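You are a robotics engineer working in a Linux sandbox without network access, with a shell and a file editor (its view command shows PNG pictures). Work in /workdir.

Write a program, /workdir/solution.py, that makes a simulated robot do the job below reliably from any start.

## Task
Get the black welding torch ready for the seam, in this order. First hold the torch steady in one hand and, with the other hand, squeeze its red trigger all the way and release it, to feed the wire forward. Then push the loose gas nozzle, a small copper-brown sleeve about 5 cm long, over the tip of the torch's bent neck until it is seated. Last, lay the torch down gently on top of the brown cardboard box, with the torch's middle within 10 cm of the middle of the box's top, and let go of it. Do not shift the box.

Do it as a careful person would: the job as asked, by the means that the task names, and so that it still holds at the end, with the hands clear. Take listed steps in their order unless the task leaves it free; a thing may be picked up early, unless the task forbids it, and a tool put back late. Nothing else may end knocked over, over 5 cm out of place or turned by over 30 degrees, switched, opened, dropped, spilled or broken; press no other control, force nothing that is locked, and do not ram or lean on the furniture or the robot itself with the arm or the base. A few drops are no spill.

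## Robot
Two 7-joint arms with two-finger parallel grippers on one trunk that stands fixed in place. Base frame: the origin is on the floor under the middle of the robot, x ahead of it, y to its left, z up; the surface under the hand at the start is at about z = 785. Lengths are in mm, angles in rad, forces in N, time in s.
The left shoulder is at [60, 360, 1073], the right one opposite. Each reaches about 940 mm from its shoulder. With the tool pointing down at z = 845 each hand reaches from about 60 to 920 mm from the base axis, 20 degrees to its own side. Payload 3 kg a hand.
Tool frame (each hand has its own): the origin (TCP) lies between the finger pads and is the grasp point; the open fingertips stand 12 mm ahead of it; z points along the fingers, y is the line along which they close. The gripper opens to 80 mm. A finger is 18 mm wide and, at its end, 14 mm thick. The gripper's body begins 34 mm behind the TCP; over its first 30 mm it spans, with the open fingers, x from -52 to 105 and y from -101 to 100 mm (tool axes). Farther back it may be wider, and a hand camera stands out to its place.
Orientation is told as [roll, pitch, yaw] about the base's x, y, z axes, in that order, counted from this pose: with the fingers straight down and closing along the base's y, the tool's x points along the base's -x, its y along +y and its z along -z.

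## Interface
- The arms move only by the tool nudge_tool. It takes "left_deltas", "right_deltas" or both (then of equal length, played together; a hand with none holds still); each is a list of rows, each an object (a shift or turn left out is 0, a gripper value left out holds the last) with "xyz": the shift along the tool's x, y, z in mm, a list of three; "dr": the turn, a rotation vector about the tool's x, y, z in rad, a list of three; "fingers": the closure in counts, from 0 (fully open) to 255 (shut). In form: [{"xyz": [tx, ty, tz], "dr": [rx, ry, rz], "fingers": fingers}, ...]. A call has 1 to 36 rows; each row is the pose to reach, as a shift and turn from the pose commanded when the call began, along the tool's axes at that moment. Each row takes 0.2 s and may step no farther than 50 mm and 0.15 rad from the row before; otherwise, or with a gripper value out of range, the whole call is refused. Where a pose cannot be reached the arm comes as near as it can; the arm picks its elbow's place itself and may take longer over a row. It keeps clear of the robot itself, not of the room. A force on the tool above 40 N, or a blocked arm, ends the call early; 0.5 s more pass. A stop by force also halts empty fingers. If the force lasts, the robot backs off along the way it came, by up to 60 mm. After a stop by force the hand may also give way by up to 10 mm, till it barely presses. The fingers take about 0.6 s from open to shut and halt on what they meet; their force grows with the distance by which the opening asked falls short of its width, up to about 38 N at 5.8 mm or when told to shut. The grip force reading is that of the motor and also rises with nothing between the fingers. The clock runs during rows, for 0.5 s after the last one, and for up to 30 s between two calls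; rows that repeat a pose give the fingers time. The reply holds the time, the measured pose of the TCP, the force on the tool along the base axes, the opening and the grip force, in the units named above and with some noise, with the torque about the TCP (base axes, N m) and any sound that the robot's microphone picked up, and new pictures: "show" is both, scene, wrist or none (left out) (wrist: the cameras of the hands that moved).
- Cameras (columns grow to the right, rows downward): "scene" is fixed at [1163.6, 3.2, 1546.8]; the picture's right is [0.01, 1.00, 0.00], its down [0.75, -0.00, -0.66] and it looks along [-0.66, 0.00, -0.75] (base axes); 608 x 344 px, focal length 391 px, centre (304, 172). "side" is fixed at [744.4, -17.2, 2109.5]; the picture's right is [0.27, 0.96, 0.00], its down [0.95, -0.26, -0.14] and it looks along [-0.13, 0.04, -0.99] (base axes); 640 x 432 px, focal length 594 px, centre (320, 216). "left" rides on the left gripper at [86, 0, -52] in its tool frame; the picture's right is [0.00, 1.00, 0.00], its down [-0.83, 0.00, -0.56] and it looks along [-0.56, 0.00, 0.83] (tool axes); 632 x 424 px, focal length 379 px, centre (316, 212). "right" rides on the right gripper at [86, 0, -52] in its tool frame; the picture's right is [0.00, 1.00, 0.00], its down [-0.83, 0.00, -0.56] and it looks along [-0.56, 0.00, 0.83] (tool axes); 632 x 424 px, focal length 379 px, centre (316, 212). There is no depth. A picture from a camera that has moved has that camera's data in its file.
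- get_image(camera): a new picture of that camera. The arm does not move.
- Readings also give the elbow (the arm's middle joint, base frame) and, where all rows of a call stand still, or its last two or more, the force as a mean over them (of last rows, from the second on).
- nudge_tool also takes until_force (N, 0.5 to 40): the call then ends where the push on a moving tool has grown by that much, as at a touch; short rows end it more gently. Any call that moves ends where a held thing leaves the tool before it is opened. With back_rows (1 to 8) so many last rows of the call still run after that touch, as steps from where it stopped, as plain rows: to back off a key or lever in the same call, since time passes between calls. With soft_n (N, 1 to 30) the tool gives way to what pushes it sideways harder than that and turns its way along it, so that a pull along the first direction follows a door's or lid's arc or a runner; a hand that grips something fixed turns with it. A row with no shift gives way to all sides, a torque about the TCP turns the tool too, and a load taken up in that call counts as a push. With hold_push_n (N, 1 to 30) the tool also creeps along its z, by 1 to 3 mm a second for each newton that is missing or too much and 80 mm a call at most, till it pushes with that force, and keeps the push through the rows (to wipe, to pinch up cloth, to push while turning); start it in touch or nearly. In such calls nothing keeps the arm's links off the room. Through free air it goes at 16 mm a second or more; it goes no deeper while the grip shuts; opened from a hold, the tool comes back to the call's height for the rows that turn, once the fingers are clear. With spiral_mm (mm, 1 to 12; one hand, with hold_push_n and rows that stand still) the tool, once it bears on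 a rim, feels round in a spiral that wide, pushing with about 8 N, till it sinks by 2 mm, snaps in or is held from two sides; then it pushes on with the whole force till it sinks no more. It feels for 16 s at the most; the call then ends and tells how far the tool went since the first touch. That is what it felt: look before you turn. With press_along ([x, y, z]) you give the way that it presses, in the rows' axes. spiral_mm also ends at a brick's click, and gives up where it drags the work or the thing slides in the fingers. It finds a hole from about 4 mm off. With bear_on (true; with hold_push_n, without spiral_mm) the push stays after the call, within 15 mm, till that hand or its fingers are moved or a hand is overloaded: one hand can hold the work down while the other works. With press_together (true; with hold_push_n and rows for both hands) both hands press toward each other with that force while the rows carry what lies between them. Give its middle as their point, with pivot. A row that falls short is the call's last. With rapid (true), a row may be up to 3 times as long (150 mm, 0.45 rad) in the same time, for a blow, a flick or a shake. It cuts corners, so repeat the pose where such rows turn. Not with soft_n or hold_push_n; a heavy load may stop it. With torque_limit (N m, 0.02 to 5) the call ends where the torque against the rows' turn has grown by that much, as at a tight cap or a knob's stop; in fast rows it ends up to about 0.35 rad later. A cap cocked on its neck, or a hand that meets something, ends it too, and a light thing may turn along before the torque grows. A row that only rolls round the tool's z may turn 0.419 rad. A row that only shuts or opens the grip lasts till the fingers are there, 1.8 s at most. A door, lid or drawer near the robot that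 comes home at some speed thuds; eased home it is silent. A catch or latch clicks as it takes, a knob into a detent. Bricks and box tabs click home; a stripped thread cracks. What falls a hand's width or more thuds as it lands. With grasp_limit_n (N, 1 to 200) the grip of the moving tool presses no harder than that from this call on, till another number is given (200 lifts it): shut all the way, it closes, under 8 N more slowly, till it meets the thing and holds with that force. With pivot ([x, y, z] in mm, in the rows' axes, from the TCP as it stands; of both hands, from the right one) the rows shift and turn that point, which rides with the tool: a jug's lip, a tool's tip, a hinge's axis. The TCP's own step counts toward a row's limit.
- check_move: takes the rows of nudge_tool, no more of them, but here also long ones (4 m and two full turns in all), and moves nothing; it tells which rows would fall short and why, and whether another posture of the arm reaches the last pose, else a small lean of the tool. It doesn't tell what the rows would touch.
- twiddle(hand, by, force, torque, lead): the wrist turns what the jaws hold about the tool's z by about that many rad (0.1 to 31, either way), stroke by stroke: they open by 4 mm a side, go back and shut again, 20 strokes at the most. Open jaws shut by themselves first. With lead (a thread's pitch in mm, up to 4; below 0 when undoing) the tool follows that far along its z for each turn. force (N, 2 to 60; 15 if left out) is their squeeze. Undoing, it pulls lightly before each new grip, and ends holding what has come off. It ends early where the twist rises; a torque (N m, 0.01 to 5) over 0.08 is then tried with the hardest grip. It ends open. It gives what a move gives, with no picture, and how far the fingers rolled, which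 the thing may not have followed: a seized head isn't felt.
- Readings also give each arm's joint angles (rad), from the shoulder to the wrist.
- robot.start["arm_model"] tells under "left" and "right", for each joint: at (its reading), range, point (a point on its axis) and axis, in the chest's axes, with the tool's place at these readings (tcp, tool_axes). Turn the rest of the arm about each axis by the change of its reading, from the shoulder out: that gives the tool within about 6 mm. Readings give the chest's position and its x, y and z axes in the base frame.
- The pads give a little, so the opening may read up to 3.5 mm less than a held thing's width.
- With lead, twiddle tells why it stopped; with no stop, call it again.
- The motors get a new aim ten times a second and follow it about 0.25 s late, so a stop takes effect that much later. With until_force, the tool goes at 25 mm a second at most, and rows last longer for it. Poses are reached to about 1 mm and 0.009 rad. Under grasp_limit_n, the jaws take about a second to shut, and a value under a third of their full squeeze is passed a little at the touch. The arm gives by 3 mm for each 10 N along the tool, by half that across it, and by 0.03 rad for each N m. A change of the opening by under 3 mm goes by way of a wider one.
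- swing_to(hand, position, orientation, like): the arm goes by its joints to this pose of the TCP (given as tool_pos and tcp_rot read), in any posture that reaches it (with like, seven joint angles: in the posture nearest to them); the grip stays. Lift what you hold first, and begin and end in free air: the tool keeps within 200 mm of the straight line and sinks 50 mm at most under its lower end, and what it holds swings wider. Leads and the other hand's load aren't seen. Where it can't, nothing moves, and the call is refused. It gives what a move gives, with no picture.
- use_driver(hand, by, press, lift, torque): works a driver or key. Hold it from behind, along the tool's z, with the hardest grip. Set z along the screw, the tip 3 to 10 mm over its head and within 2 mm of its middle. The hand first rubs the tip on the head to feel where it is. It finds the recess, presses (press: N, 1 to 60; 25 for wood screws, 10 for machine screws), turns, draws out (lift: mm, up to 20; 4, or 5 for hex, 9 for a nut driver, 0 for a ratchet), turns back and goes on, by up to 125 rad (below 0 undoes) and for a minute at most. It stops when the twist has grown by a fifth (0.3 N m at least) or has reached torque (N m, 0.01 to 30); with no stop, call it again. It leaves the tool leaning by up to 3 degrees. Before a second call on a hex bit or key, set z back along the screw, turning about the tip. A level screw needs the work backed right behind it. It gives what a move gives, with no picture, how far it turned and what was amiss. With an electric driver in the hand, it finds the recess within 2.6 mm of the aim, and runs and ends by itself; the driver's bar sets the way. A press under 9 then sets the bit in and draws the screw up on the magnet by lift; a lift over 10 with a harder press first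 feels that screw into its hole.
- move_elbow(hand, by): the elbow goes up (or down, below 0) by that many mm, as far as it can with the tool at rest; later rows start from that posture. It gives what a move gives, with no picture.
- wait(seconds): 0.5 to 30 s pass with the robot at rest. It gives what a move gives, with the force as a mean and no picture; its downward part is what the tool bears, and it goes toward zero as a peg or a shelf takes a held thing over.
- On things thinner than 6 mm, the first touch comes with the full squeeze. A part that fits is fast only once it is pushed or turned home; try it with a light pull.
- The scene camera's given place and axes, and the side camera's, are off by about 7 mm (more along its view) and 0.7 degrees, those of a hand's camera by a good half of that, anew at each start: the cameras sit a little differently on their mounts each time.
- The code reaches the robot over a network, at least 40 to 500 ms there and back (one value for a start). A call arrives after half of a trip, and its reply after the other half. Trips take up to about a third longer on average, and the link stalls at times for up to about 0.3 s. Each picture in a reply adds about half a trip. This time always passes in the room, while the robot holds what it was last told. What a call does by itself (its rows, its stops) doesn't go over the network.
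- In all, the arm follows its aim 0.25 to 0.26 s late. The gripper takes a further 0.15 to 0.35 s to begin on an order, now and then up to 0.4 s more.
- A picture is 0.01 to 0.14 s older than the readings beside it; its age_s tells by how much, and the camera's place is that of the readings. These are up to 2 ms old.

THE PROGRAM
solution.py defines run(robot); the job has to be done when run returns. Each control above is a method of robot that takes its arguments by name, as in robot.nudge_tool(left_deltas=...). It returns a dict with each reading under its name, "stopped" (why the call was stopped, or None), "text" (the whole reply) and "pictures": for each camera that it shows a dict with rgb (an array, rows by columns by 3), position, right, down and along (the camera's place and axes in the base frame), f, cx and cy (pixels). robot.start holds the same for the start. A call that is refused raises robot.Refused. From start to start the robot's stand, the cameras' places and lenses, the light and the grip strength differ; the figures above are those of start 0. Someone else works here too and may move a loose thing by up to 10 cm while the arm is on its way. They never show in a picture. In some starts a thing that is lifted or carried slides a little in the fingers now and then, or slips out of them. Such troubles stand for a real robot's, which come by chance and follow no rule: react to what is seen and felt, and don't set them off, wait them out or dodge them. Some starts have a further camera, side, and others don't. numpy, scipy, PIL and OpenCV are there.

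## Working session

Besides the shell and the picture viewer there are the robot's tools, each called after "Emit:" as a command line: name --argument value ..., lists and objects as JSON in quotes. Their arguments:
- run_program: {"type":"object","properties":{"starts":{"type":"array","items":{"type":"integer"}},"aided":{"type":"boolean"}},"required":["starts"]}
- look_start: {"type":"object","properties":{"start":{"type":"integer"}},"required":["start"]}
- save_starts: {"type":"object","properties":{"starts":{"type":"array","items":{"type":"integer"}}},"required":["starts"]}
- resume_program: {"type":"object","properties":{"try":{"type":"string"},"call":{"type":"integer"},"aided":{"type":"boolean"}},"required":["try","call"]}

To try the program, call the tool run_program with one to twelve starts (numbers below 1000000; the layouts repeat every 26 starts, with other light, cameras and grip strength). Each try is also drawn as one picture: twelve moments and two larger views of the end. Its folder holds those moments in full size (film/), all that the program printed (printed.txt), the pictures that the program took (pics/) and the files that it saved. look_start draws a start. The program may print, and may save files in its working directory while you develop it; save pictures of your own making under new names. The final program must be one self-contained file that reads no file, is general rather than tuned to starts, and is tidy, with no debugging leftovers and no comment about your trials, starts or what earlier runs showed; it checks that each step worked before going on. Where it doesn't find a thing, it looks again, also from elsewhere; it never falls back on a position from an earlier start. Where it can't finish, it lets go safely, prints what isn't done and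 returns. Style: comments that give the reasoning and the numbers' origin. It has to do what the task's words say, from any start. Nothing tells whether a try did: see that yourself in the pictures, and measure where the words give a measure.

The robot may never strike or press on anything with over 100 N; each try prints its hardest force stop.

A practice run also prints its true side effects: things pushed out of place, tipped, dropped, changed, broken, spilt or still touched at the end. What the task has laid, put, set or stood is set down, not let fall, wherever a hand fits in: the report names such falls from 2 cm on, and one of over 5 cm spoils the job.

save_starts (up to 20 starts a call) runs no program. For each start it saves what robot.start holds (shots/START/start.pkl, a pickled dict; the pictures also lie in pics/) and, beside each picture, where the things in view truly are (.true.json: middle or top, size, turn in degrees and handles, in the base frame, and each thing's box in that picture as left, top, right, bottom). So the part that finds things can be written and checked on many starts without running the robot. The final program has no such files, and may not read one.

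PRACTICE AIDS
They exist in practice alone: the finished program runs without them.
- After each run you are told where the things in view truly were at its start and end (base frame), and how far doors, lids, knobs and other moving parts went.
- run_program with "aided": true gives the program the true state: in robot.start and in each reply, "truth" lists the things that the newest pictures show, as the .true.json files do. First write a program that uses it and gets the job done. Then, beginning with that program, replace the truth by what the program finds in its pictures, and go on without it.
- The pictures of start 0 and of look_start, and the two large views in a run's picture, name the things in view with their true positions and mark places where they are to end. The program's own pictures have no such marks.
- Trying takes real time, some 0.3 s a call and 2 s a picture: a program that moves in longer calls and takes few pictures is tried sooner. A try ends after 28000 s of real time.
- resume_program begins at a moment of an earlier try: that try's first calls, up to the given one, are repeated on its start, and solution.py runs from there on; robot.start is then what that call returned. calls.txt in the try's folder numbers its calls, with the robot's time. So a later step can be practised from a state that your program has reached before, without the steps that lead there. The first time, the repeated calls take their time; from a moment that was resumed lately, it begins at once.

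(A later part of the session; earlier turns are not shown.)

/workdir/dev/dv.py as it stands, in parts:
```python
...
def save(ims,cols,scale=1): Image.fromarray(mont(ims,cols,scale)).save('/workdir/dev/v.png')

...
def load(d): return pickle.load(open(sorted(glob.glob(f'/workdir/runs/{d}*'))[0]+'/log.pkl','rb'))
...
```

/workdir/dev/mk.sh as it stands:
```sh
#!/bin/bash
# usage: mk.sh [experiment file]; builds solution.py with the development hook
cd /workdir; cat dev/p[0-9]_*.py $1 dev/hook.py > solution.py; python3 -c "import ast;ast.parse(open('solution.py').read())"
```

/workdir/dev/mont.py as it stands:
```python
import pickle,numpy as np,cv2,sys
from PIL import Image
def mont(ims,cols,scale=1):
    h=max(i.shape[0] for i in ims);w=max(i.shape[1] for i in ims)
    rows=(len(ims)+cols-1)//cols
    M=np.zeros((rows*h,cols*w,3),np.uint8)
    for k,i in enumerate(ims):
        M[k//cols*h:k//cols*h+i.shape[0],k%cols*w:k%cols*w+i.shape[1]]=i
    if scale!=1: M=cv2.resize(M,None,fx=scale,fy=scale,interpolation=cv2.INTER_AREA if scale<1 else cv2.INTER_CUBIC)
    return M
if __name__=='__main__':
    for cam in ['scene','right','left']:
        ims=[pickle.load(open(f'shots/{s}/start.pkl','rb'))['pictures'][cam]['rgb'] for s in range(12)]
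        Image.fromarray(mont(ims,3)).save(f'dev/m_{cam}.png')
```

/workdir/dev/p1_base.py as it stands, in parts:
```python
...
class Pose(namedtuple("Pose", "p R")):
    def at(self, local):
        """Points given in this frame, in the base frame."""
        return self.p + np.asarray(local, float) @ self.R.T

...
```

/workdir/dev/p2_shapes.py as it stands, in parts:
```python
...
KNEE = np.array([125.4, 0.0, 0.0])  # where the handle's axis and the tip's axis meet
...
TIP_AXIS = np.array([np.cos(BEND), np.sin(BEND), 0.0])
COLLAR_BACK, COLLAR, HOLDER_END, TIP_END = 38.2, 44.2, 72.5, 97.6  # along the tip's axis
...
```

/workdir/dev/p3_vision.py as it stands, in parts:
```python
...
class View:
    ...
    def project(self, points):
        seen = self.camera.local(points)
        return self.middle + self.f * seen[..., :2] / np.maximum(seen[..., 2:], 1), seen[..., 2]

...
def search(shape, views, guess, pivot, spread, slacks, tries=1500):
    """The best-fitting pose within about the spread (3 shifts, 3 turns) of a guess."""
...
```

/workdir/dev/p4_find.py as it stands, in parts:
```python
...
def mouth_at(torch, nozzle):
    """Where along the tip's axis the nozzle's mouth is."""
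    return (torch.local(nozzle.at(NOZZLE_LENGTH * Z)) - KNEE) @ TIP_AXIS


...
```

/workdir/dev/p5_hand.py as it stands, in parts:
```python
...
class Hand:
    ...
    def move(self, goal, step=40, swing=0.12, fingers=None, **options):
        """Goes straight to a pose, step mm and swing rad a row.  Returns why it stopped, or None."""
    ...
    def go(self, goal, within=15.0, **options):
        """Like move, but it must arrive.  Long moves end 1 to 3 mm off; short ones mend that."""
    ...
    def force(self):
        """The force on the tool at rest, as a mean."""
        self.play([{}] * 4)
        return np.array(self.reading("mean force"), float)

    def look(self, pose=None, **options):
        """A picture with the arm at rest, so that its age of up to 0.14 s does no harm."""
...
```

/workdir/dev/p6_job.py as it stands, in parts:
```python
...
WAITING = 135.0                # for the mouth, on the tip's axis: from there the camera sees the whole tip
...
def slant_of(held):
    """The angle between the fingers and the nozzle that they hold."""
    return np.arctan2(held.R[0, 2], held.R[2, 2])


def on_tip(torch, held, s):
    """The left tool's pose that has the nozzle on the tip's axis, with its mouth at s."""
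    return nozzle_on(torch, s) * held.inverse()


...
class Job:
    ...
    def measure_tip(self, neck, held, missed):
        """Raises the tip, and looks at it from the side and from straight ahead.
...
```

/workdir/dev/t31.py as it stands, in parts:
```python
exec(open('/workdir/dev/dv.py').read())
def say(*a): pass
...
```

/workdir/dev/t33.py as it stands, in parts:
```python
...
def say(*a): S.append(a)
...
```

View /workdir/dev/v.png

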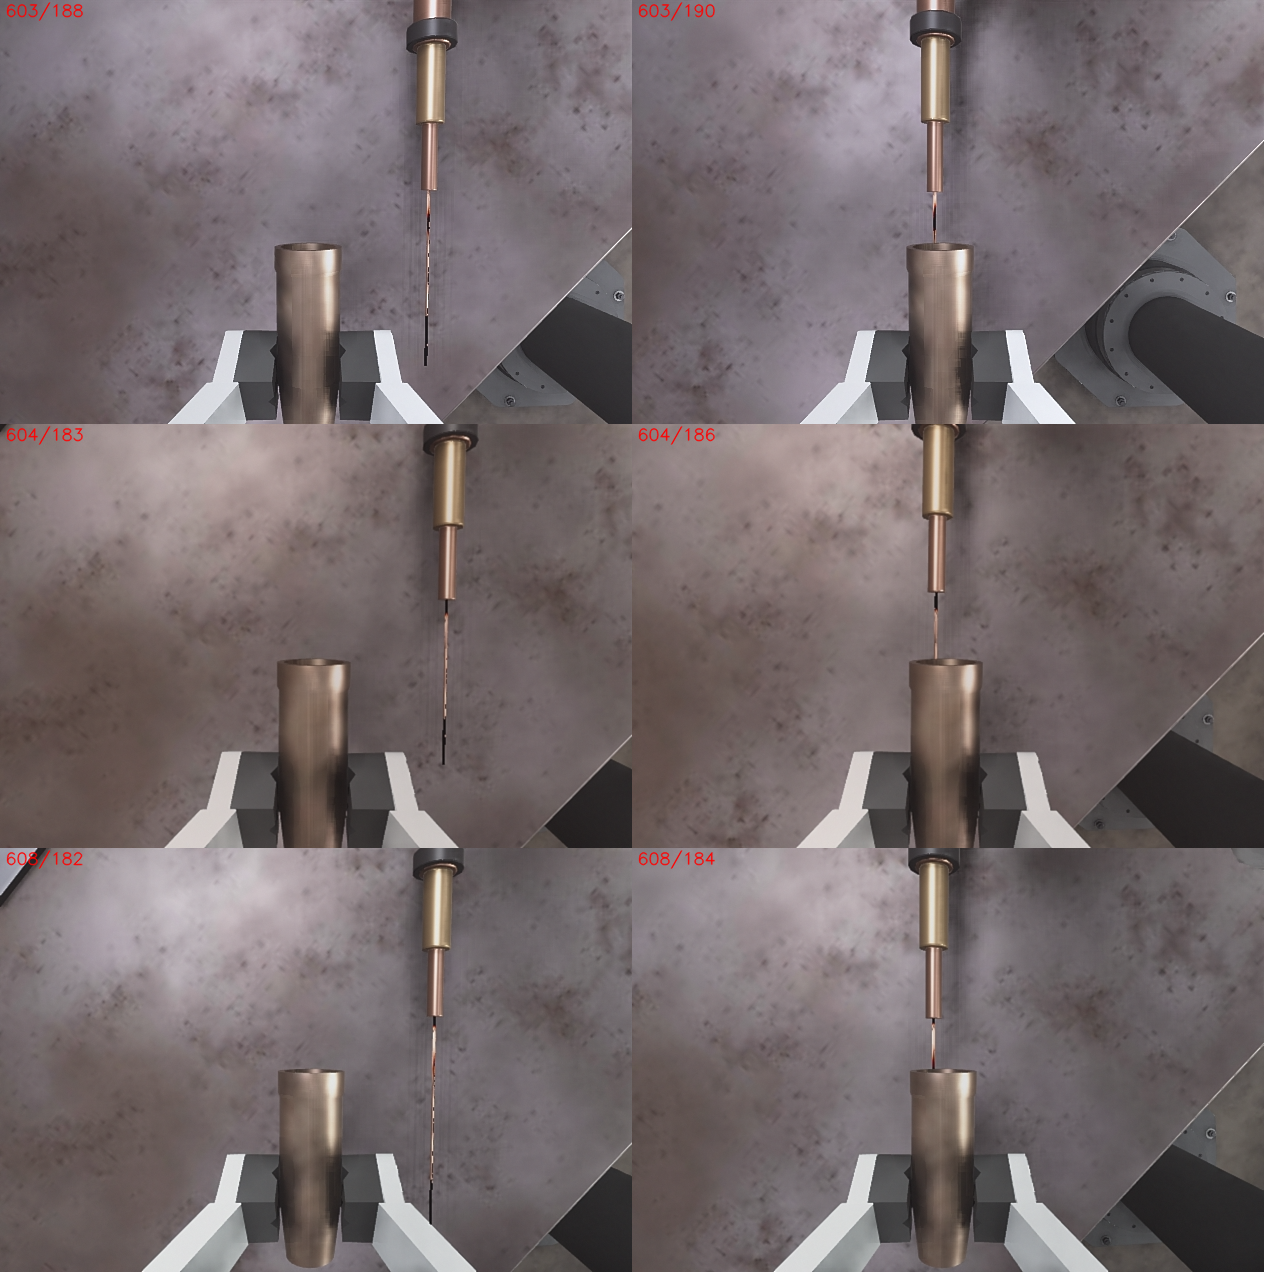

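```bash
cd /workdir && cat dev/mkf.py; cat dev/faults.py; cat dev/dv.py; cat dev/final.py; cat dev/sub.py; cat dev/show.py
```

```text
# mkf.py start:fault ... -> dev/faults.py (development only)
import sys,pickle
table={}
for a in sys.argv[1:]:
    s,f=a.split(':'); S=pickle.load(open(f'/workdir/shots/{s}/start.pkl','rb'))
    table[f'{s}:{f}']=[*map(float,S['left_tool_pos']),*map(float,S['right_tool_pos'])]
open('/workdir/dev/faults.py','w').write('\n\n# ==== development only: induced faults\nFAULTS = %r\n'%table+'''
FAULT = []
def due(name):
    if name in FAULT:
        FAULT.remove(name); say('FAULT', name); return True
def drop(hand):
    hand.play([{'fingers': closure(hand.width + 25)}] * 2); hand.play([{}] * 5); 
    if hand.pose.p[2] > TABLE + 55: hand.play([{'fingers': SHUT}])
    raise Trouble('induced slip')
_init, _carry, _push, _ctorch, _mtip, _take = Job.__init__, Job.carry, Job.push, Job.carry_torch, Job.measure_tip, Job.take_nozzle
def init(self, robot):
    _init(self, robot)
    here = np.r_[robot.start['left_tool_pos'], robot.start['right_tool_pos']]
    key = min(FAULTS, key=lambda k: np.linalg.norm(FAULTS[k] - here))
    if np.linalg.norm(FAULTS[key] - here) < 5: FAULT.extend(key.split(':')[1].split(','))
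    say('faults', FAULT)
    for f in list(FAULT):
        if f.startswith('grip'):
            for h in (self.left, self.right): h.play([{}], grasp_limit_n=float(f[4:]))
N = [0]
def carry(self, goal):
    _carry(self, goal)
    if self.left.taken_at:
        N[0] += 1
        if due('carry%d' % N[0]): drop(self.left)
        if N[0] == 2 and due('bycarton'):
            _carry(self, Pose(self.carton.p + [-128, 60, 0], tool_axes(np.radians(100), 0.7))); self.left.move(self.left.pose.shifted((self.table + 42 - self.left.pose.p[2]) * Z), until_force=5); drop(self.left)
def mtip(self, neck, held, missed):
    neck, held = _mtip(self, neck, held, missed)
    if due("wait"): drop(self.left)
    if due('miss'):
        return neck, held.shifted(self.left.pose.R.T @ (-15 * Z))
    if due('poke'):
        torch = self.right.pose * neck
        self.left.go(beside_tip(torch, held, 100), step=10); self.left.go(on_tip(torch, held, 104), step=5)
        self.left.go(on_tip(torch, held, WAITING), step=5)
        neck, held = _mtip(self, neck, held, missed)
    if due('hang'):
        torch = self.right.pose * neck
        self.left.go(on_tip(torch, held, TIP_END + 8), step=5, within=1)
        self.left.taken_at, self.nozzle_offered = None, True
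        self.left.move(on_tip(torch, held, 73.5), step=2.5, until_force=10); drop(self.left)
    if due('neck'): drop(self.right)
    return neck, held
def push(self, torch, held, depths):
    if due('stuck'):
        _push(self, torch, held, [-2]); drop(self.left)
    return _push(self, torch, held, depths)
def take(self, grasp, opening, widths):
    for f, by in (('tiltlow', 0.55), ('tilthigh', -0.4), ('tiltsome', 0.2)):
        if due(f):
            _take(self, Pose(grasp.p, grasp.R @ turn(by * Y)), opening, widths)
            self.nozzle = self.left.pose * (grasp.inverse() * self.nozzle); self.left.taken_at = grasp
            return
    _take(self, grasp, opening, widths)
Job.take_nozzle = take
M = [0]
def ctorch(self, held, goal):
    out = _ctorch(self, held, goal); M[0] += 1
    if due('torch%d' % M[0]) or goal.p[2] > self.table + 60 and due('overbox'): drop(self.right)
    if goal.p[2] > self.table + 60 and due('beforebox'):
        self.right.go(self.right.pose.shifted(-170 * X)); drop(self.right)
    return out
Job.__init__, Job.carry, Job.push, Job.carry_torch, Job.measure_tip = init, carry, push, ctorch, mtip
''')


# ==== development only: induced faults
FAULTS = {'12:carry3': [571.1, 319.4, 1054.8, 557.5, -213.1, 1023.0], '3:carry3,grip21': [575.3, 232.5, 1025.6, 593.3, -332.5, 1015.6], '4:carry3,grip21': [570.5, 316.2, 1018.0, 590.4, -301.4, 1060.8], '5:carry3,grip21': [490.3, 217.6, 1109.8, 526.7, -296.3, 1028.4], '1:grip20': [600.8, 159.1, 1122.1, 615.5, -306.3, 1060.3], '2:grip20': [617.4, 214.6, 1064.6, 422.9, -307.1, 1023.9], '6:grip20': [534.4, 88.8, 1027.0, 536.5, -343.6, 1064.3], '7:stuck,grip20': [616.4, 171.0, 1091.2, 566.3, -227.9, 1061.4], '20:none': [633.1, 270.3, 1073.0, 579.2, -283.3, 1118.9], '23:carry2,grip20': [572.1, 255.8, 1089.3, 541.6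, -260.5, 1038.1]}

FAULT = []
def due(name):
    if name in FAULT:
        FAULT.remove(name); say('FAULT', name); return True
def drop(hand):
    hand.play([{'fingers': closure(hand.width + 25)}] * 2); hand.play([{}] * 5); 
    if hand.pose.p[2] > TABLE + 55: hand.play([{'fingers': SHUT}])
    raise Trouble('induced slip')
_init, _carry, _push, _ctorch, _mtip, _take = Job.__init__, Job.carry, Job.push, Job.carry_torch, Job.measure_tip, Job.take_nozzle
def init(self, robot):
    _init(self, robot)
    here = np.r_[robot.start['left_tool_pos'], robot.start['right_tool_pos']]
    key = min(FAULTS, key=lambda k: np.linalg.norm(FAULTS[k] - here))
    if np.linalg.norm(FAULTS[key] - here) < 5: FAULT.extend(key.split(':')[1].split(','))
    say('faults', FAULT)
    for f in list(FAULT):
        if f.startswith('grip'):
            for h in (self.left, self.right): h.play([{}], grasp_limit_n=float(f[4:]))
N = [0]
def carry(self, goal):
    _carry(self, goal)
    if self.left.taken_at:
        N[0] += 1
        if due('carry%d' % N[0]): drop(self.left)
        if N[0] == 2 and due('bycarton'):
            _carry(self, Pose(self.carton.p + [-128, 60, 0], tool_axes(np.radians(100), 0.7))); self.left.move(self.left.pose.shifted((self.table + 42 - self.left.pose.p[2]) * Z), until_force=5); drop(self.left)
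def mtip(self, neck, held, missed):
    neck, held = _mtip(self, neck, held, missed)
    if due("wait"): drop(self.left)
    if due('miss'):
        return neck, held.shifted(self.left.pose.R.T @ (-15 * Z))
    if due('poke'):
        torch = self.right.pose * neck
        self.left.go(beside_tip(torch, held, 100), step=10); self.left.go(on_tip(torch, held, 104), step=5)
        self.left.go(on_tip(torch, held, WAITING), step=5)
        neck, held = _mtip(self, neck, held, missed)
    if due('hang'):
        torch = self.right.pose * neck
        self.left.go(on_tip(torch, held, TIP_END + 8), step=5, within=1)
        self.left.taken_at, self.nozzle_offered = None, True
        self.left.move(on_tip(torch, held, 73.5), step=2.5, until_force=10); drop(self.left)
    if due('neck'): drop(self.right)
    return neck, held
def push(self, torch, held, depths):
    if due('stuck'):
        _push(self, torch, held, [-2]); drop(self.left)
    return _push(self, torch, held, depths)
def take(self, grasp, opening, widths):
    for f, by in (('tiltlow', 0.55), ('tilthigh', -0.4), ('tiltsome', 0.2)):
        if due(f):
            _take(self, Pose(grasp.p, grasp.R @ turn(by * Y)), opening, widths)
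            self.nozzle = self.left.pose * (grasp.inverse() * self.nozzle); self.left.taken_at = grasp
            return
    _take(self, grasp, opening, widths)
Job.take_nozzle = take
M = [0]
def ctorch(self, held, goal):
    out = _ctorch(self, held, goal); M[0] += 1
    if due('torch%d' % M[0]) or goal.p[2] > self.table + 60 and due('overbox'): drop(self.right)
    if goal.p[2] > self.table + 60 and due('beforebox'):
        self.right.go(self.right.pose.shifted(-170 * X)); drop(self.right)
    return out
Job.__init__, Job.carry, Job.push, Job.carry_torch, Job.measure_tip = init, carry, push, ctorch, mtip
import sys,pickle,glob,time
sys.path.insert(0,'/workdir/dev')
from mont import mont
from PIL import Image
for f in sorted(glob.glob('/workdir/dev/p[0-9]_*.py')): exec(compile(open(f).read(),f,'exec'))
np.set_printoptions(precision=3,suppress=True,linewidth=170)
def rpy2R(r): return Rotation.from_euler('xyz',r).as_matrix()@DOWN
def toolpose(l,h): return Pose(np.array(l['last'][h+'_tool_pos']),rpy2R(l['last'][h+'_tcp_rot']))
def fingers_(pose,w):
    out=[]
    for s in (1,-1):
        out.append(pose.at([[x,s*y,z] for x in(-14,14) for y in (w/2-4,w/2+19) for z in (17,-14)]+[[x,s*y,-34] for x in (-15,15) for y in (w/2,w/2+32)]))
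    return out
def mkview(l,mount=np.zeros(6)):
    h=l['cam']
    return View(l['pic'],mount,fingers_(toolpose(l,h),l['last'][h+'_gripper_width']) if h in('left','right') else ())
def overlay(view,items,scale=1,crop=None):
    im=view.picture['rgb'].copy(); im[view.clear==0]//=2
    im=cv2.resize(im,None,fx=scale,fy=scale,interpolation=cv2.INTER_CUBIC); allp=[]
    for shape,pose in items:
        _,px,n,sh=(a[0] for a in project_outline(shape,view,pose.p[None],pose.R[None]))
        for q in px[sh]: cv2.circle(im,tuple((((q+.5)*scale-.5)*16).round().astype(int).tolist()),10 if scale<2 else 14,(0,255,0),-1,cv2.LINE_AA,4)
        allp+=list(px[sh])
    if crop and allp:
        c=(np.min(allp,0)+np.max(allp,0))/2*scale
        im=cv2.getRectSubPix(im,crop,tuple(c.round()))
    return im
def save(ims,cols,scale=1): Image.fromarray(mont(ims,cols,scale)).save('/workdir/dev/v.png')

def lv(l):
    h=l['cam'];P=toolpose(l,h);w=l['last'][h+'_gripper_width']
    v=View(l['pic'],l['mount'],[P.at([[x,s*(w/2+y),z] for x in(-11,11) for y,z in((-2,14),(16,14),(-2,-34),(32,-34))]) for s in(1,-1)]);v.tool=P
    return v
def load(d): return pickle.load(open(sorted(glob.glob(f'/workdir/runs/{d}*'))[0]+'/log.pkl','rb'))
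def eul(R): return np.degrees(Rotation.from_matrix(R).as_euler('xyz')).round(1)
import glob,re,ast
text=''.join(open(f).read() for f in sorted(glob.glob('/workdir/dev/p[0-9]_*.py')))
text=''.join(l for l in text.splitlines(True) if not re.match(r'\s*say\(',l))
text=re.sub(r'\n{4,}','\n\n\n',text)
text=re.sub(r'\n+(# -{10,})',r'\n\n\n\1',text).rstrip()+'\n'
ast.parse(text); assert 'say(' not in text and 'eul(' not in text and 'truth' not in text
open('/workdir/solution.py','w').write(text)
# names that are set but never read
tree=ast.parse(text)
for f in ast.walk(tree):
    if isinstance(f,ast.FunctionDef):
        st={n.id for n in ast.walk(f) if isinstance(n,ast.Name) and isinstance(n.ctx,ast.Store)}|{a.arg for a in f.args.args}
        ld={n.id for n in ast.walk(f) if isinstance(n,ast.Name) and isinstance(n.ctx,ast.Load)}
        if st-ld-{'_','self'}: print(f.name,st-ld-{'_','self'})
names=[n.name for n in ast.walk(tree) if isinstance(n,(ast.FunctionDef,ast.ClassDef))]+[t.id for n in tree.body if isinstance(n,ast.Assign) for x in n.targets for t in ast.walk(x) if isinstance(t,ast.Name)]
print('unused:',[n for n in names if len(re.findall(r'\b'+n+r'\b',text))<2])
print(len(text.splitlines()),'lines; longest',max(map(len,text.splitlines())), sum(len(l)>120 for l in text.splitlines()))
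def sub(p,*pairs):
    p='/workdir/dev/'+p; s=open(p).read()
    for a,b in pairs:
        assert s.count(a)==1,(s.count(a),a)
        s=s.replace(a,b)
    open(p,'w').write(s)
import sys,pickle,numpy as np
sys.path.insert(0,'/workdir/dev')
from mont import mont
from PIL import Image
import cv2
L=pickle.load(open(sys.argv[1]+'/log.pkl','rb'))
idx=[int(a) for a in sys.argv[3].split(',')] if len(sys.argv)>3 else range(len(L))
ims=[]
for i in idx:
    im=L[i]['pic']['rgb'].copy(); cv2.putText(im,f"{i} {L[i]['tag']}",(5,16),0,.55,(255,255,0),1,cv2.LINE_AA); ims.append(im)
Image.fromarray(mont(ims,int(sys.argv[2]),float(sys.argv[4]) if len(sys.argv)>4 else 1)).save('/workdir/dev/v.png')
```

```bash
cd /workdir && python3 dev/mkf.py 0:none 2:carry1 && cat dev/faults.py > dev/e14.py && cat >> dev/e14.py <<'E'

STRIPS = []
def strip(self, neck, held, label):
    left, right = self.left, self.right
    torch = right.pose * neck
    left.go(on_tip(torch, held, WAITING), step=8)
    v = left.look(on_tip(torch, held, 188), step=15)
    s, a = np.meshgrid(np.arange(70, 195, .12), np.arange(-5, 5, .12))
    P = torch.at(KNEE + s[..., None] * TIP_AXIS + a[..., None] * np.cross(Z, TIP_AXIS))
    im = cv2.remap(v.picture['rgb'], v.project(P)[0].astype(np.float32), None, cv2.INTER_CUBIC)
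    for k in range(0, 91, 10): cv2.line(im, (int((27.6 + k) / .12), 72), (int((27.6 + k) / .12), 84), (0, 255, 0))
    cv2.putText(im, label, (5, 16), 0, .5, (255, 255, 0), 1, cv2.LINE_AA)
    STRIPS.append(im); cv2.imwrite('strips.png', np.vstack(STRIPS)[..., ::-1])
def slide(self, neck, held):
    left, right = self.left, self.right
    neck, held = self.measure_tip(neck, held, False)
    say('held', held.p, np.degrees(slant_of(held)))
    strip(self, neck, held, 'first')
    torch = right.pose * neck
    for s in (120, 105, 92, 82, 76, 66, 58):
        left.go(on_tip(torch, held, WAITING), step=15)
        left.go(on_tip(torch, held, max(s, TIP_END + 8)), step=5, within=1)
        left.move(on_tip(torch, held, s), step=2.5, until_force=25)
        say('at', s, left.force() @ (torch.R @ TIP_AXIS), mouth_at(right.pose * neck, left.pose * held))
        left.move(on_tip(torch, held, 105), step=2.5)
        strip(self, neck, held, 'mouth %d' % s)
    raise SystemExit
Job.slide_on = slide
_run1 = run
def run(robot):
    try: _run1(robot)
    except SystemExit: pass
E
dev/mk.sh dev/e14.py
```

```text
(no output)
```

Emit:
run_program --starts '[0,2]' --aided true

```text
start 0: the program ran to its end; ended at 435 s after 188 calls; force stops 0; side effects: torch/cap tipped; torch is still touched; picture: runs/042_start0/film.png
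truly, at the start (base frame, mm): welding torch middle [532.0, -74.0, 804.0], turned -90.0 degrees; torch trigger middle [552.0, -84.0, 803.0], turned to -0.0 degrees (shut 0.0, open 8.0); wire carton middle [790.0, -10.0, 820.0], turned -90.0 degrees; gas nozzle middle [600.0, 220.0, 811.0], turned -90.0 degrees; butt joint plate middle [764.0, 240.0, 787.0], turned -90.0 degrees; butt joint plate middle [816.0, 240.0, 787.0], turned -90.0 degrees; angle bracket middle [787.0, -200.0, 804.0], turned -90.0 degrees; fillet base plate middle [770.0, -200.0, 787.0], turned -90.0 degrees; box section offcut middle [830.0, 442.0, 812.0], turned 0.0 degrees
truly, at the end (base frame, mm): welding torch middle [560.0, -40.0, 816.0], turned -138.0 degrees; torch trigger middle [566.0, -61.0, 815.0], turned to -0.0 degrees (shut 0.0, open 8.0); wire carton middle [790.0, -10.0, 820.0], turned -90.0 degrees; gas nozzle middle [506.0, 184.0, 794.0], turned 44.0 degrees; butt joint plate middle [764.0, 240.0, 787.0], turned -90.0 degrees; fillet base plate middle [770.0, -200.0, 787.0], turned -90.0 degrees; angle bracket middle [787.0, -200.0, 804.0], turned -90.0 degrees; butt joint plate middle [816.0, 240.0, 787.0], turned -90.0 degrees; near frame rail middle [945.0, -158.0, 869.0], turned -90.0 degrees; box section offcut middle [830.0, 442.0, 812.0], turned 0.0 degrees
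truly, parts that move: torch trigger turns from 0 (shut) to 8 (open) degrees: -0 at the start, -0 to 8 on the way, -0 at the end

start 2: the program ran to its end; ended at 479 s after 225 calls; force stops 0; side effects: torch/cap tipped; torch/cap is still touched; torch is still touched; picture: runs/042_start2/film.png
truly, at the start (base frame, mm): welding torch middle [531.0, -174.0, 804.0], turned -90.0 degrees; torch trigger middle [551.0, -184.0, 803.0], turned to -0.0 degrees (shut 0.0, open 8.0); wire carton middle [790.0, -110.0, 820.0], turned -90.0 degrees; gas nozzle middle [600.0, 120.0, 811.0], turned -90.0 degrees; butt joint plate middle [764.0, 140.0, 787.0], turned -90.0 degrees; butt joint plate middle [816.0, 140.0, 787.0], turned -90.0 degrees; box section offcut middle [830.0, 342.0, 812.0], turned 0.0 degrees; square tube middle [964.0, 311.0, 865.0], turned 0.0 degrees; square tube middle [967.0, 333.0, 865.0], turned 0.0 degrees; fillet base plate middle [770.0, -300.0, 787.0], turned -90.0 degrees; angle bracket middle [787.0, -300.0, 804.0], turned -90.0 degrees; square tube middle [970.0, 354.0, 865.0], turned 0.0 degrees
truly, at the end (base frame, mm): welding torch middle [544.0, -136.0, 822.0], turned -139.0 degrees; torch trigger middle [550.0, -158.0, 821.0], turned to -0.0 degrees (shut 0.0, open 8.0); wire carton middle [790.0, -110.0, 820.0], turned -90.0 degrees; gas nozzle middle [454.0, 139.0, 832.0], turned 41.0 degrees; butt joint plate middle [764.0, 140.0, 787.0], turned -90.0 degrees; fillet base plate middle [770.0, -300.0, 787.0], turned -90.0 degrees; angle bracket middle [787.0, -300.0, 804.0], turned -90.0 degrees; butt joint plate middle [816.0, 140.0, 787.0], turned -90.0 degrees; near frame rail middle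 [945.0, -258.0, 869.0], turned -90.0 degrees; box section offcut middle [830.0, 342.0, 812.0], turned 0.0 degrees
truly, parts that move: torch trigger turns from 0 (shut) to 8 (open) degrees: -0 at the start, -0 to 8 on the way, -0 at the end
Trying again: induced slip
```

```bash
cd /workdir && cp dev/final_v3.py solution.py; python3 -c "
import cv2,numpy as np
a=cv2.imread('runs/042_start0/strips.png');b=cv2.imread('runs/042_start2/strips.png');cv2.imwrite('dev/v.png',np.vstack([a,b]))"; grep -h "# at\|# held\|stopped" runs/042_start0/trace.txt | cut -c1-220; echo;  grep -h "# at\|# held\|stopped" runs/042_start2/trace.txt | cut -c1-220
```

```text
  # held [-0.89 -1.04  1.47] [ 1.   0.9 -0.6] 0.67
 42 115.9 r touch_down<set_torch_down n13 [ 587.7 -107.5  810.4] [-13  -2  79] F [-0.7, -0.8, -2.8] T [-0.24, 0.04, 0.31] w 35.7 38.1  stopped in row 6 (right hand): the force on the tool changed by as much as was asked;
  # held [ 2.71 -0.28 -1.86] [-3.1 11.6  1.2] 0.74
  # held [-0.81 -0.19  0.33] [ 0.   0.3 -0.1] 0.73
 79 201.0 r touch_down<set_torch_down n13 [ 577.4 -156.2  811.4] [  4 -18  79] F [-0.1, -0.8, -3.2] T [-0.01, -0.05, 0.24] w 36.5 38.2  stopped in row 8 (right hand): the force on the tool changed by as much as was asked
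  # held nozzle [-0.42 -0.24 15.34] [ 0.3 -1.3  0. ] 17.0
  # held [-0.85  0.03 -3.51] 29.01
  # at 120 -0.16 120.47
  # at 105 0.38 105.32
  # at 92 0.25 92.16
148 348.5 l strip<slide            n2  [449.6 252.2 824.1] [ -1  60 131] F [1.2, 0.0, -1.2] T [-0.02, 0.0, -0.02] w 0.2 29.3 pic stopped in row 1 (left hand): the held thing left the tool; the commanded pose is now the m
  # at 82 0.08 82.82
  # at 76 0.13 76.17
  # at 66 1.11 66.97
  # at 58 6.17 63.01

  # held [-0.43 -1.02 -1.74] [-2.6  5.1 -0.4] 0.7
 43 109.8 r touch_down<set_torch_down n13 [ 571.6 -207.1  810.1] [-9 -6 79] F [0.8, -0.7, -2.9] T [-0.08, -0.03, 0.29] w 35.2 20.8  stopped in row 7 (right hand): the force on the tool changed by as much as was asked; th
  # held [3.67 0.46 0.51] [ 0.4 12.7  1.6] 0.8
  # held [-0.54 -0.08 -2.73] [-3.2 -1.  -0.2] 0.76
 79 189.1 r touch_down<set_torch_down n13 [ 562.9 -256.   810.7] [  4 -18  78] F [0.2, -1.1, -2.8] T [0.09, 0.02, 0.18] w 36.9 20.8  stopped in row 7 (right hand): the force on the tool changed by as much as was asked; t
  # held nozzle [0.34 0.29 0.48] [-0.2  0.2 -0. ] 17.5
  # held nozzle [ 0.16 -0.38 -0.13] [0.3 0.1 0. ] 17.5
  # held [-18.82  -0.03  -2.99] 57.07
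  # at 120 -0.19 120.25
  # at 105 0.33 105.07
  # at 92 0.14 91.93
  # at 82 0.08 80.94
  # at 76 0.03 74.94
  # at 66 3.72 69.01
  # at 58 8.47 67.15
```

View /workdir/dev/v.png

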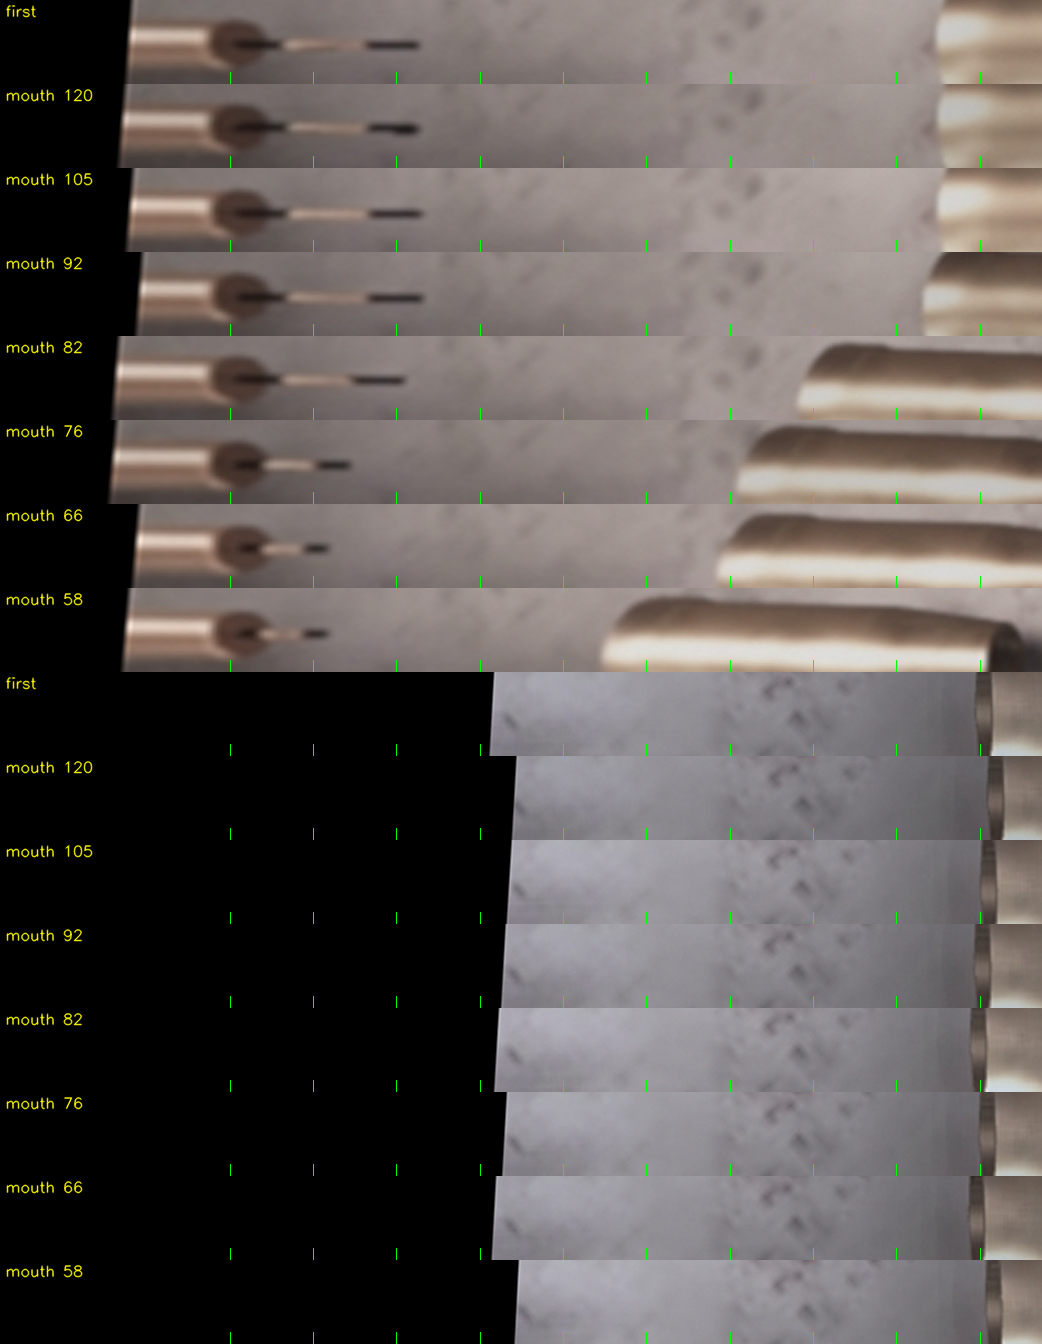

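```bash
cd /workdir && python3 - <<'E'
exec(open('/workdir/dev/dv.py').read())
ims=[]
for n in ('042_start0','042_start2'):
    L=load(n); k=[i for i,l in enumerate(L) if 'measure_tip' in l['tag']][0]
    for l in L[k:k+3]:
        im=l['pic']['rgb'].copy(); cv2.putText(im,l['tag'],(5,16),0,.55,(255,255,0),1,cv2.LINE_AA); ims.append(im)
save(ims,3,0.8)
E
grep -A14 -m1 "measure_tip" runs/042_start0/trace.txt | cut -c1-200;  grep -A14 -m1 "measure_tip" runs/042_start2/trace.txt | cut -c1-200
```

```text
112 286.6 r measure_tip<mtip       n6  [601.3  32.8 827.2] [-14  -4  83] F [-0.6, -1.0, -3.3] T [0.04, 0.05, 0.08] w 13.4 38.0    
113 287.8 l measure_tip<mtip       n2  [529.8 230.5 838.1] [  0  57 133] F [0.5, 0.5, -1.4] T [0.0, -0.01, -0.05] w 17.0 37.6    
114 289.0 l measure_tip<mtip       n2  [529.8 230.4 838. ] [  0  57 133] F [-0.4, -0.1, -0.9] T [0.0, 0.01, -0.02] w 17.0 37.6 pic   
  #       truth w [-0.05, -0.05, 1.0] pivot [573.0, -41.0, 815.0] now -0.0
115 291.1 l measure_tip<mtip       n6  [492.  196.2 833.5] [  0  57 132] F [0.3, 0.0, -0.4] T [0.04, 0.0, -0.01] w 17.0 38.2    
116 292.3 l measure_tip<mtip       n2  [492.2 196.6 833.5] [  0  57 132] F [-0.5, -0.5, 0.2] T [0.01, 0.0, -0.04] w 17.0 38.4 pic   
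  #       truth w [-0.04, -0.05, 1.0] pivot [573.0, -41.0, 815.0] now -0.0
  # silhouette 0.17 2.67
  # wide fit [-0.42 -0.24 15.34] [ 0.3 -1.3  0. ]
  # held nozzle [-0.42 -0.24 15.34] [ 0.3 -1.3  0. ] 17.0
  # tip [ 2.1   3.4  -5.03] [-1.7  1.  -0.8] 0.83 [508.39 186.78 824.54]
  # wire 0.58
  # held [-0.85  0.03 -3.51] 29.01
117 295.1 l strip<slide            n5  [485.2 212.8 823.3] [  0  60 132] F [-0.6, 0.0, -0.3] T [0.0, 0.02, 0.02] w 17.0 37.9    
118 297.1 l strip<slide            n6  [450.2 251.7 824.3] [  0  60 131] F [0.6, 0.2, -0.4] T [0.02, -0.04, -0.01] w 17.0 38.0    
143 332.9 r measure_tip<mtip       n6  [586.4 -81.5 825.2] [-10  -4  82] F [-0.8, 0.3, -3.4] T [-0.12, 0.02, 0.08] w 13.3 20.5    
144 334.5 l measure_tip<mtip       n5  [531.1 119.3 872. ] [  0  31 132] F [0.0, 0.3, -1.0] T [0.01, -0.01, 0.02] w 17.5 20.8    
145 335.5 l measure_tip<mtip       n2  [531.1 119.4 871.8] [  0  31 132] F [-0.6, 0.5, 0.0] T [-0.02, -0.02, 0.01] w 17.5 22.0 pic   
  #       truth w [-0.06, -0.05, 1.0] pivot [559.0, -138.0, 816.0] now -0.0
146 337.4 l measure_tip<mtip       n6  [494.9  87.3 867.3] [  0  30 132] F [-0.9, -0.6, -1.4] T [0.01, -0.01, -0.02] w 17.5 20.9    
147 338.6 l measure_tip<mtip       n2  [494.9  87.2 867.5] [  0  30 132] F [-0.6, -0.5, -0.5] T [0.03, 0.01, -0.01] w 17.5 20.0 pic   
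  #       truth w [-0.06, -0.05, 1.0] pivot [559.0, -138.0, 817.0] now -0.0
  # silhouette 0.17 2.79
  # wide fit [-2.31  0.06  0.07] [-0.  -0.5 -0. ]
  # held nozzle [0.34 0.29 0.48] [-0.2  0.2 -0. ] 17.5
  # tip [ 1.25  3.34 -7.77] [-5.5  1.  -0.3] 0.76 [497.53  89.79 818.95]
148 341.2 r measure_tip<mtip       n4  [586.7 -81.1 831.5] [-10  -6  82] F [0.5, 0.2, -3.1] T [-0.13, 0.01, 0.29] w 13.3 20.6    
149 343.0 l measure_tip<mtip       n6  [532.5 126.2 867.8] [  0  34 131] F [-0.2, -1.1, -0.6] T [-0.01, 0.0, 0.0] w 17.5 21.2    
150 344.1 l measure_tip<mtip       n2  [532.6 126.1 867.9] [  0  34 131] F [0.2, -0.6, -0.3] T [0.01, -0.02, -0.05] w 17.5 20.9 pic   
  #       truth w [-0.05, -0.07, 1.0] pivot [559.0, -138.0, 822.0] now -0.0
```

View /workdir/dev/v.png

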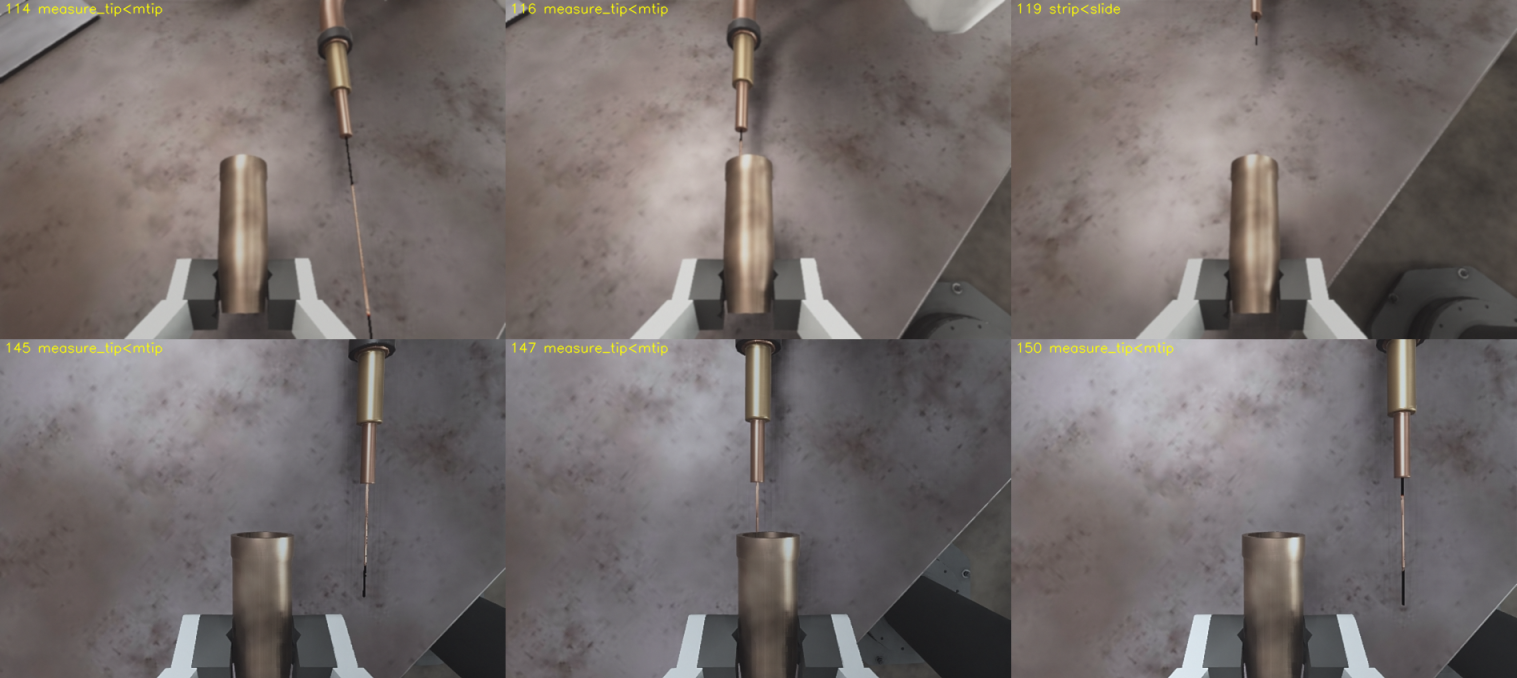

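```bash
cd /workdir && grep -n "say(" dev/p6_job.py | sed -n 1,60p; python3 - <<'E'
import glob,re
rows=[]
for f in sorted(glob.glob('/workdir/runs/0[23][0-9]_*/trace.txt'))+sorted(glob.glob('/workdir/runs/040*/trace.txt')):
    if f.split('/')[3]<'026': continue
    T=open(f,errors='ignore').read().split('\n')
    for i,l in enumerate(T):
        if ' l push<slide_on' in l and 'push<slide_on' not in T[i-1] and 'push<slide_on' not in T[i-2] or ' l push<push' in l and 'slide_on' in T[i-1]:
            m=re.search(r'F \[(.*?)\].* w ([\d.]+) ([\d.]+)',l); F=sum(float(x)**2 for x in m[1].split(','))**.5
            rows.append((float(m[3]),f.split('/')[3],round(F,1),'SNAP' if 'snap' in l else '', 'stop' if 'stopped' in l else '',m[2],[x.strip() for x in T[i+1:i+4] if x.startswith('  #')]))
for r in sorted(rows): print(*r)
E
```

```text
127:            say('mount', hand.mount * [1, 1, 1, 1000, 1000, 1000], table, len(spots))
137:        say('survey', self.table, self.edge, self.nozzle and self.nozzle.p, self.carton.p, self.torch and self.torch.p)
168:                say('seek', what, pose and pose.p, pose and eul(pose.R), sure)
233:        say('held', (guess.inverse() * pose).at(grip) - grip, eul(guess.R.T @ pose.R), sure)
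286:        say('touch', hand.pose.p - goal.p)
330:        say('check', self.torch.local(seen.p), eul(self.torch.R.T @ seen.R), sure, 'room', room, self.right.reading('joint angles'))
383:                say('work pose', goal.at(BALANCE * X), eul(goal.R))
399:            say('wire height', torch.at(tip_line(TIP_END + 100))[2] - self.table)
418:        say('squeeze', at, left.heard, squeezed)
465:        say('nozzle check', pose.p - was.p, sure, left.reading('joint angles'))
491:        say('free nozzle', grasp.p, eul(grasp.R @ DOWN), room, opening)
512:            say('nozzle rooms', np.round(rooms))
539:        say('waiting', left.reading('joint angles'))
554:        say('wide fit', guess.local(pose.at(mouth)) - mouth, eul(guess.R.T @ pose.R))
557:        say('held nozzle', guess.local(pose.at(53 * Z)) - 53 * Z, eul(guess.R.T @ pose.R), left.width)
576:            say('tip', pose.at(tip_line(70)) - guess.at(tip_line(70)), eul(guess.R.T @ pose.R), sure, pose.at(tip_line(150)))
598:            say('push', depth, load, mouth_at(torch, left.pose * held), left.heard)
622:            say('entered', mouth_at(torch, left.pose * held), stopped)
646:        say('press at', self.nozzle.at(NOZZLE_MIDDLE), [t['centre'] for t in left.readings.get('truth', []) if t['name'] == 'gas nozzle'])
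678:        say('middle on the carton', middle)
695:            say('carton again', carton.p - self.carton.p, sure)
713:                say('STEP', step and step.__name__)
722:                say('TROUBLE', trouble)
38.3 031_start410 5.3   17.0 []
38.7 031_start410 22.1 SNAP  17.0 ['# push 24 22.57 27.54  snap']
38.8 032_start410 5.3   17.3 []
38.9 034_start410 5.1   17.2 []
39.1 032_start410 18.9   17.3 ['# push 24 18.44 27.19']
39.1 033_start410 4.8   16.7 []
39.5 034_start410 22.1 SNAP  17.2 ['# push 24 21.87 27.84  snap']
39.7 033_start410 20.2   16.7 ['# push 24 20.04 28.46']
41.4 031_start407 5.7   17.5 []
41.4 031_start407 23.5 SNAP  17.5 ['# push 24 23.58 28.35  snap']
```

```bash
cd /workdir && python3 - <<'E'
import glob,re
rows=[]
for f in sorted(glob.glob('/workdir/runs/0*/trace.txt')):
    if f.split('/')[3]<'026': continue
    T=open(f,errors='ignore').read().split('\n')
    for i,l in enumerate(T):
        if l.startswith('  # push 24') and not T[i-3].startswith('  # push 21'):
            m=re.search(r'F \[(.*?)\].* w ([\d.]+) ([\d.]+)',T[i-2]); F=sum(float(x)**2 for x in m[1].split(','))**.5
            nxt=[x for x in T[i+1:i+30] if x.startswith('  # on tip') or x.startswith('  # press')][:1]
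            rows.append((float(m[3]),f.split('/')[3][:12],round(F,1),'stop' if 'stopped' in T[i-2] else '',m[2],l[9:], nxt and nxt[0][:60]))
for r in sorted(rows): print(*r)
E
```

```text
0.2 039_start4 19.4  7.4 24 19.48 29.73  []
0.7 039_start3 18.0  7.8 24 18.95 27.68  snap   # on tip 45.18 45.9 score 6.61 0.83
1.0 039_start12 17.9  6.7 24 17.74 28.8  snap   # on tip 45.53 45.92 score 6.56 0.86
2.2 039_start1 20.5  8.6 24 20.36 30.32  []
14.7 027_start10 6.9  17.7 24 7.26 21.18    # on tip 59.99 60.12 score 6.53 0.93
17.0 029_start22 23.8  18.0 24 23.26 28.15    # on tip 53.55 53.92 score 5.69 0.57
17.8 029_start17 17.8  17.8 24 17.64 27.36    # on tip 44.43 44.28 score 5.84 0.78
17.9 035_start7 18.1  17.5 24 17.7 24.81    # on tip 52.95 52.7 score 6.2 0.82
18.1 028_start13 13.1  17.2 24 11.83 23.62    # on tip 59.64 59.37 score 7.24 0.59
18.1 028_start17 17.6  17.9 24 17.96 27.0    # on tip 46.2 47.36 score 5.89 0.63
18.2 026_start4 21.0  18.1 24 20.59 27.04    # on tip 58.58 60.33 score 6.01 0.93
18.4 028_start15 17.2  17.7 24 16.59 25.15    # on tip 57.23 57.35 score 7.46 1.0
18.4 029_start19 13.1  17.7 24 13.77 24.56    # on tip 58.21 58.19 score 6.12 0.62
18.7 040_start1 18.1  18.3 24 18.0 24.06    # on tip 53.25 54.2 score 6.1 0.93
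18.8 039_start1 17.7  18.0 24 17.87 25.87    # on tip 51.9 53.02 score 5.99 0.66
19.4 038_start1 18.0  17.9 24 17.88 25.26    # on tip 52.4 53.86 score 5.99 0.97
19.6 040_start5 14.2  17.9 24 13.96 23.76    # on tip 46.14 46.6 score 5.43 0.68
19.7 039_start4 10.0  17.7 24 9.37 23.33    # on tip 57.05 57.98 score 5.47 0.83
19.8 037_start20 15.3  17.5 24 15.13 22.48    # on tip 53.81 53.62 score 5.86 0.72
20.2 035_start8 15.7  17.9 24 15.98 24.79    # on tip 58.52 58.8 score 7.67 0.97
20.2 038_start20 15.1  18.1 24 15.3 26.43    # on tip 55.63 57.37 score 5.07 0.9
20.2 040_start4 12.0  17.6 24 12.13 24.03    # on tip 57.43 59.49 score 6.15 0.85
20.3 038_start5 15.4  17.7 24 15.49 24.75    # on tip 56.75 57.21 score 5.93 0.78
20.3 040_start20 19.7  17.8 24 19.68 25.74  snap []
20.4 040_start23 17.9  17.8 24 17.99 25.38  snap []
20.4 040_start3 10.7  17.5 24 10.98 22.61    # on tip 56.96 58.47 score 5.54 0.89
20.5 040_start6 17.0  18.2 24 18.26 25.32    # on tip 51.64 51.76 score 5.55 0.82
20.9 035_start2 19.6  17.0 24 18.63 24.29  snap []
20.9 038_start12 13.6  17.8 24 13.62 24.08    # on tip 55.79 56.79 score 5.49 0.84
20.9 038_start4 11.0  18.0 24 10.29 23.16    # on tip 56.69 58.5 score 5.19 0.91
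20.9 040_start2 19.1  17.6 24 18.48 26.97  snap []
21.0 027_start12 11.5  17.2 24 11.65 22.69    # on tip 59.93 60.18 score 6.53 0.91
21.0 039_start5 0.4  17.4 24 -0.2 54.91  []
21.0 040_start12 12.9  17.5 24 12.86 23.0    # on tip 54.14 55.45 score 5.57 0.87
21.1 026_start2 19.4  17.2 24 19.19 27.08  snap   # on tip 45.92 46.51 score 6.41 0.89
21.1 038_start3 13.0  17.9 24 12.38 23.8    # on tip 57.1 56.04 score 5.12 0.35
21.3 037_start12 16.2  17.4 24 16.39 22.65    # on tip 57.95 57.97 score 6.41 0.84
21.4 039_start12 17.0  17.5 24 16.98 23.74    # on tip 54.38 54.41 score 5.93 0.84
21.5 037_start17 22.5  17.8 24 22.67 27.17  snap []
21.5 038_start2 13.4  17.9 24 12.98 24.71    # on tip 56.97 58.55 score 5.7 0.95
21.6 039_start3 12.7  17.9 24 12.92 23.9    # on tip 54.62 53.75 score 5.6 0.77
21.7 035_start9 18.8  17.0 24 17.92 27.28  snap []
21.8 028_start9 18.5  17.4 24 18.04 26.06  snap []
21.9 027_start9 14.6  17.0 24 13.59 49.91    # on tip 59.4 59.18 score 6.78 0.91
22.5 037_start11 18.1  17.5 24 17.7 25.16    # on tip 49.41 49.63 score 7.12 0.98
23.6 027_start11 17.6  16.9 24 17.86 25.83  snap []
24.5 037_start13 17.9  17.3 24 17.37 24.15  snap []
24.9 038_start21 24.8  17.2 24 23.87 27.4  snap []
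25.0 029_start21 18.9  17.4 24 18.39 26.85  snap []
25.0 037_start21 19.7  17.0 24 19.27 27.59    # on tip 44.65 45.09 score 4.92 1.0
25.2 037_start21 2.4  17.0 24 0.73 38.88  []
27.1 035_start10 20.9  17.2 24 20.44 28.67  snap []
27.3 035_start10 0.9 stop 17.7 24 0.03 52.24  []
27.4 035_start10 0.7 stop 17.7 24 -1.01 29.3  []
27.6 037_start16 23.1  17.2 24 22.45 28.76  snap   # on tip 44.79 45.55 score 6.86 0.95
28.3 028_start16 22.1  16.8 24 22.43 26.54  snap []
32.0 027_start7 22.9  17.1 24 23.3 27.57  snap []
33.8 038_start6 27.3  17.2 24 26.61 28.56  snap []
34.0 026_start6 23.5  17.4 24 23.38 28.62  snap   # on tip 44.66 44.52 score 6.78 0.91
34.1 035_start6 16.3  17.3 24 16.42 24.94    # on tip 58.83 59.0 score 6.73 1.0
35.0 037_start15 22.0  17.5 24 22.13 29.23  snap []
36.1 035_start3 21.3  16.9 24 21.94 28.19  snap []
36.7 035_start1 22.3  17.2 24 21.85 28.05  snap []
37.3 026_start1 22.9  17.1 24 22.84 26.32  snap []
38.7 031_start410 22.1  17.0 24 22.57 27.54  snap []
39.1 032_start410 18.9  17.3 24 18.44 27.19    # on tip 59.06 59.12 score 6.68 1.0
39.2 037_start22 24.4  17.2 24 23.85 28.45  snap []
39.5 034_start410 22.1  17.2 24 21.87 27.84  snap []
39.7 033_start410 20.2  16.7 24 20.04 28.46    # on tip 45.8 45.67 score 6.02 1.0
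41.0 027_start8 22.5  16.6 24 22.19 28.01  snap []
41.4 031_start407 23.5  17.5 24 23.58 28.35  snap []
43.9 035_start5 23.1  17.4 24 22.18 27.98  snap []
44.4 026_start5 22.6  16.9 24 22.55 28.68  snap []
44.9 037_start18 22.8  17.1 24 22.68 29.02    # on tip 60.35 60.87 score 0.8 0.41
45.1 037_start19 25.3  17.3 24 25.09 28.69  snap []
45.2 037_start18 26.1  17.3 24 25.59 27.9  snap []
```

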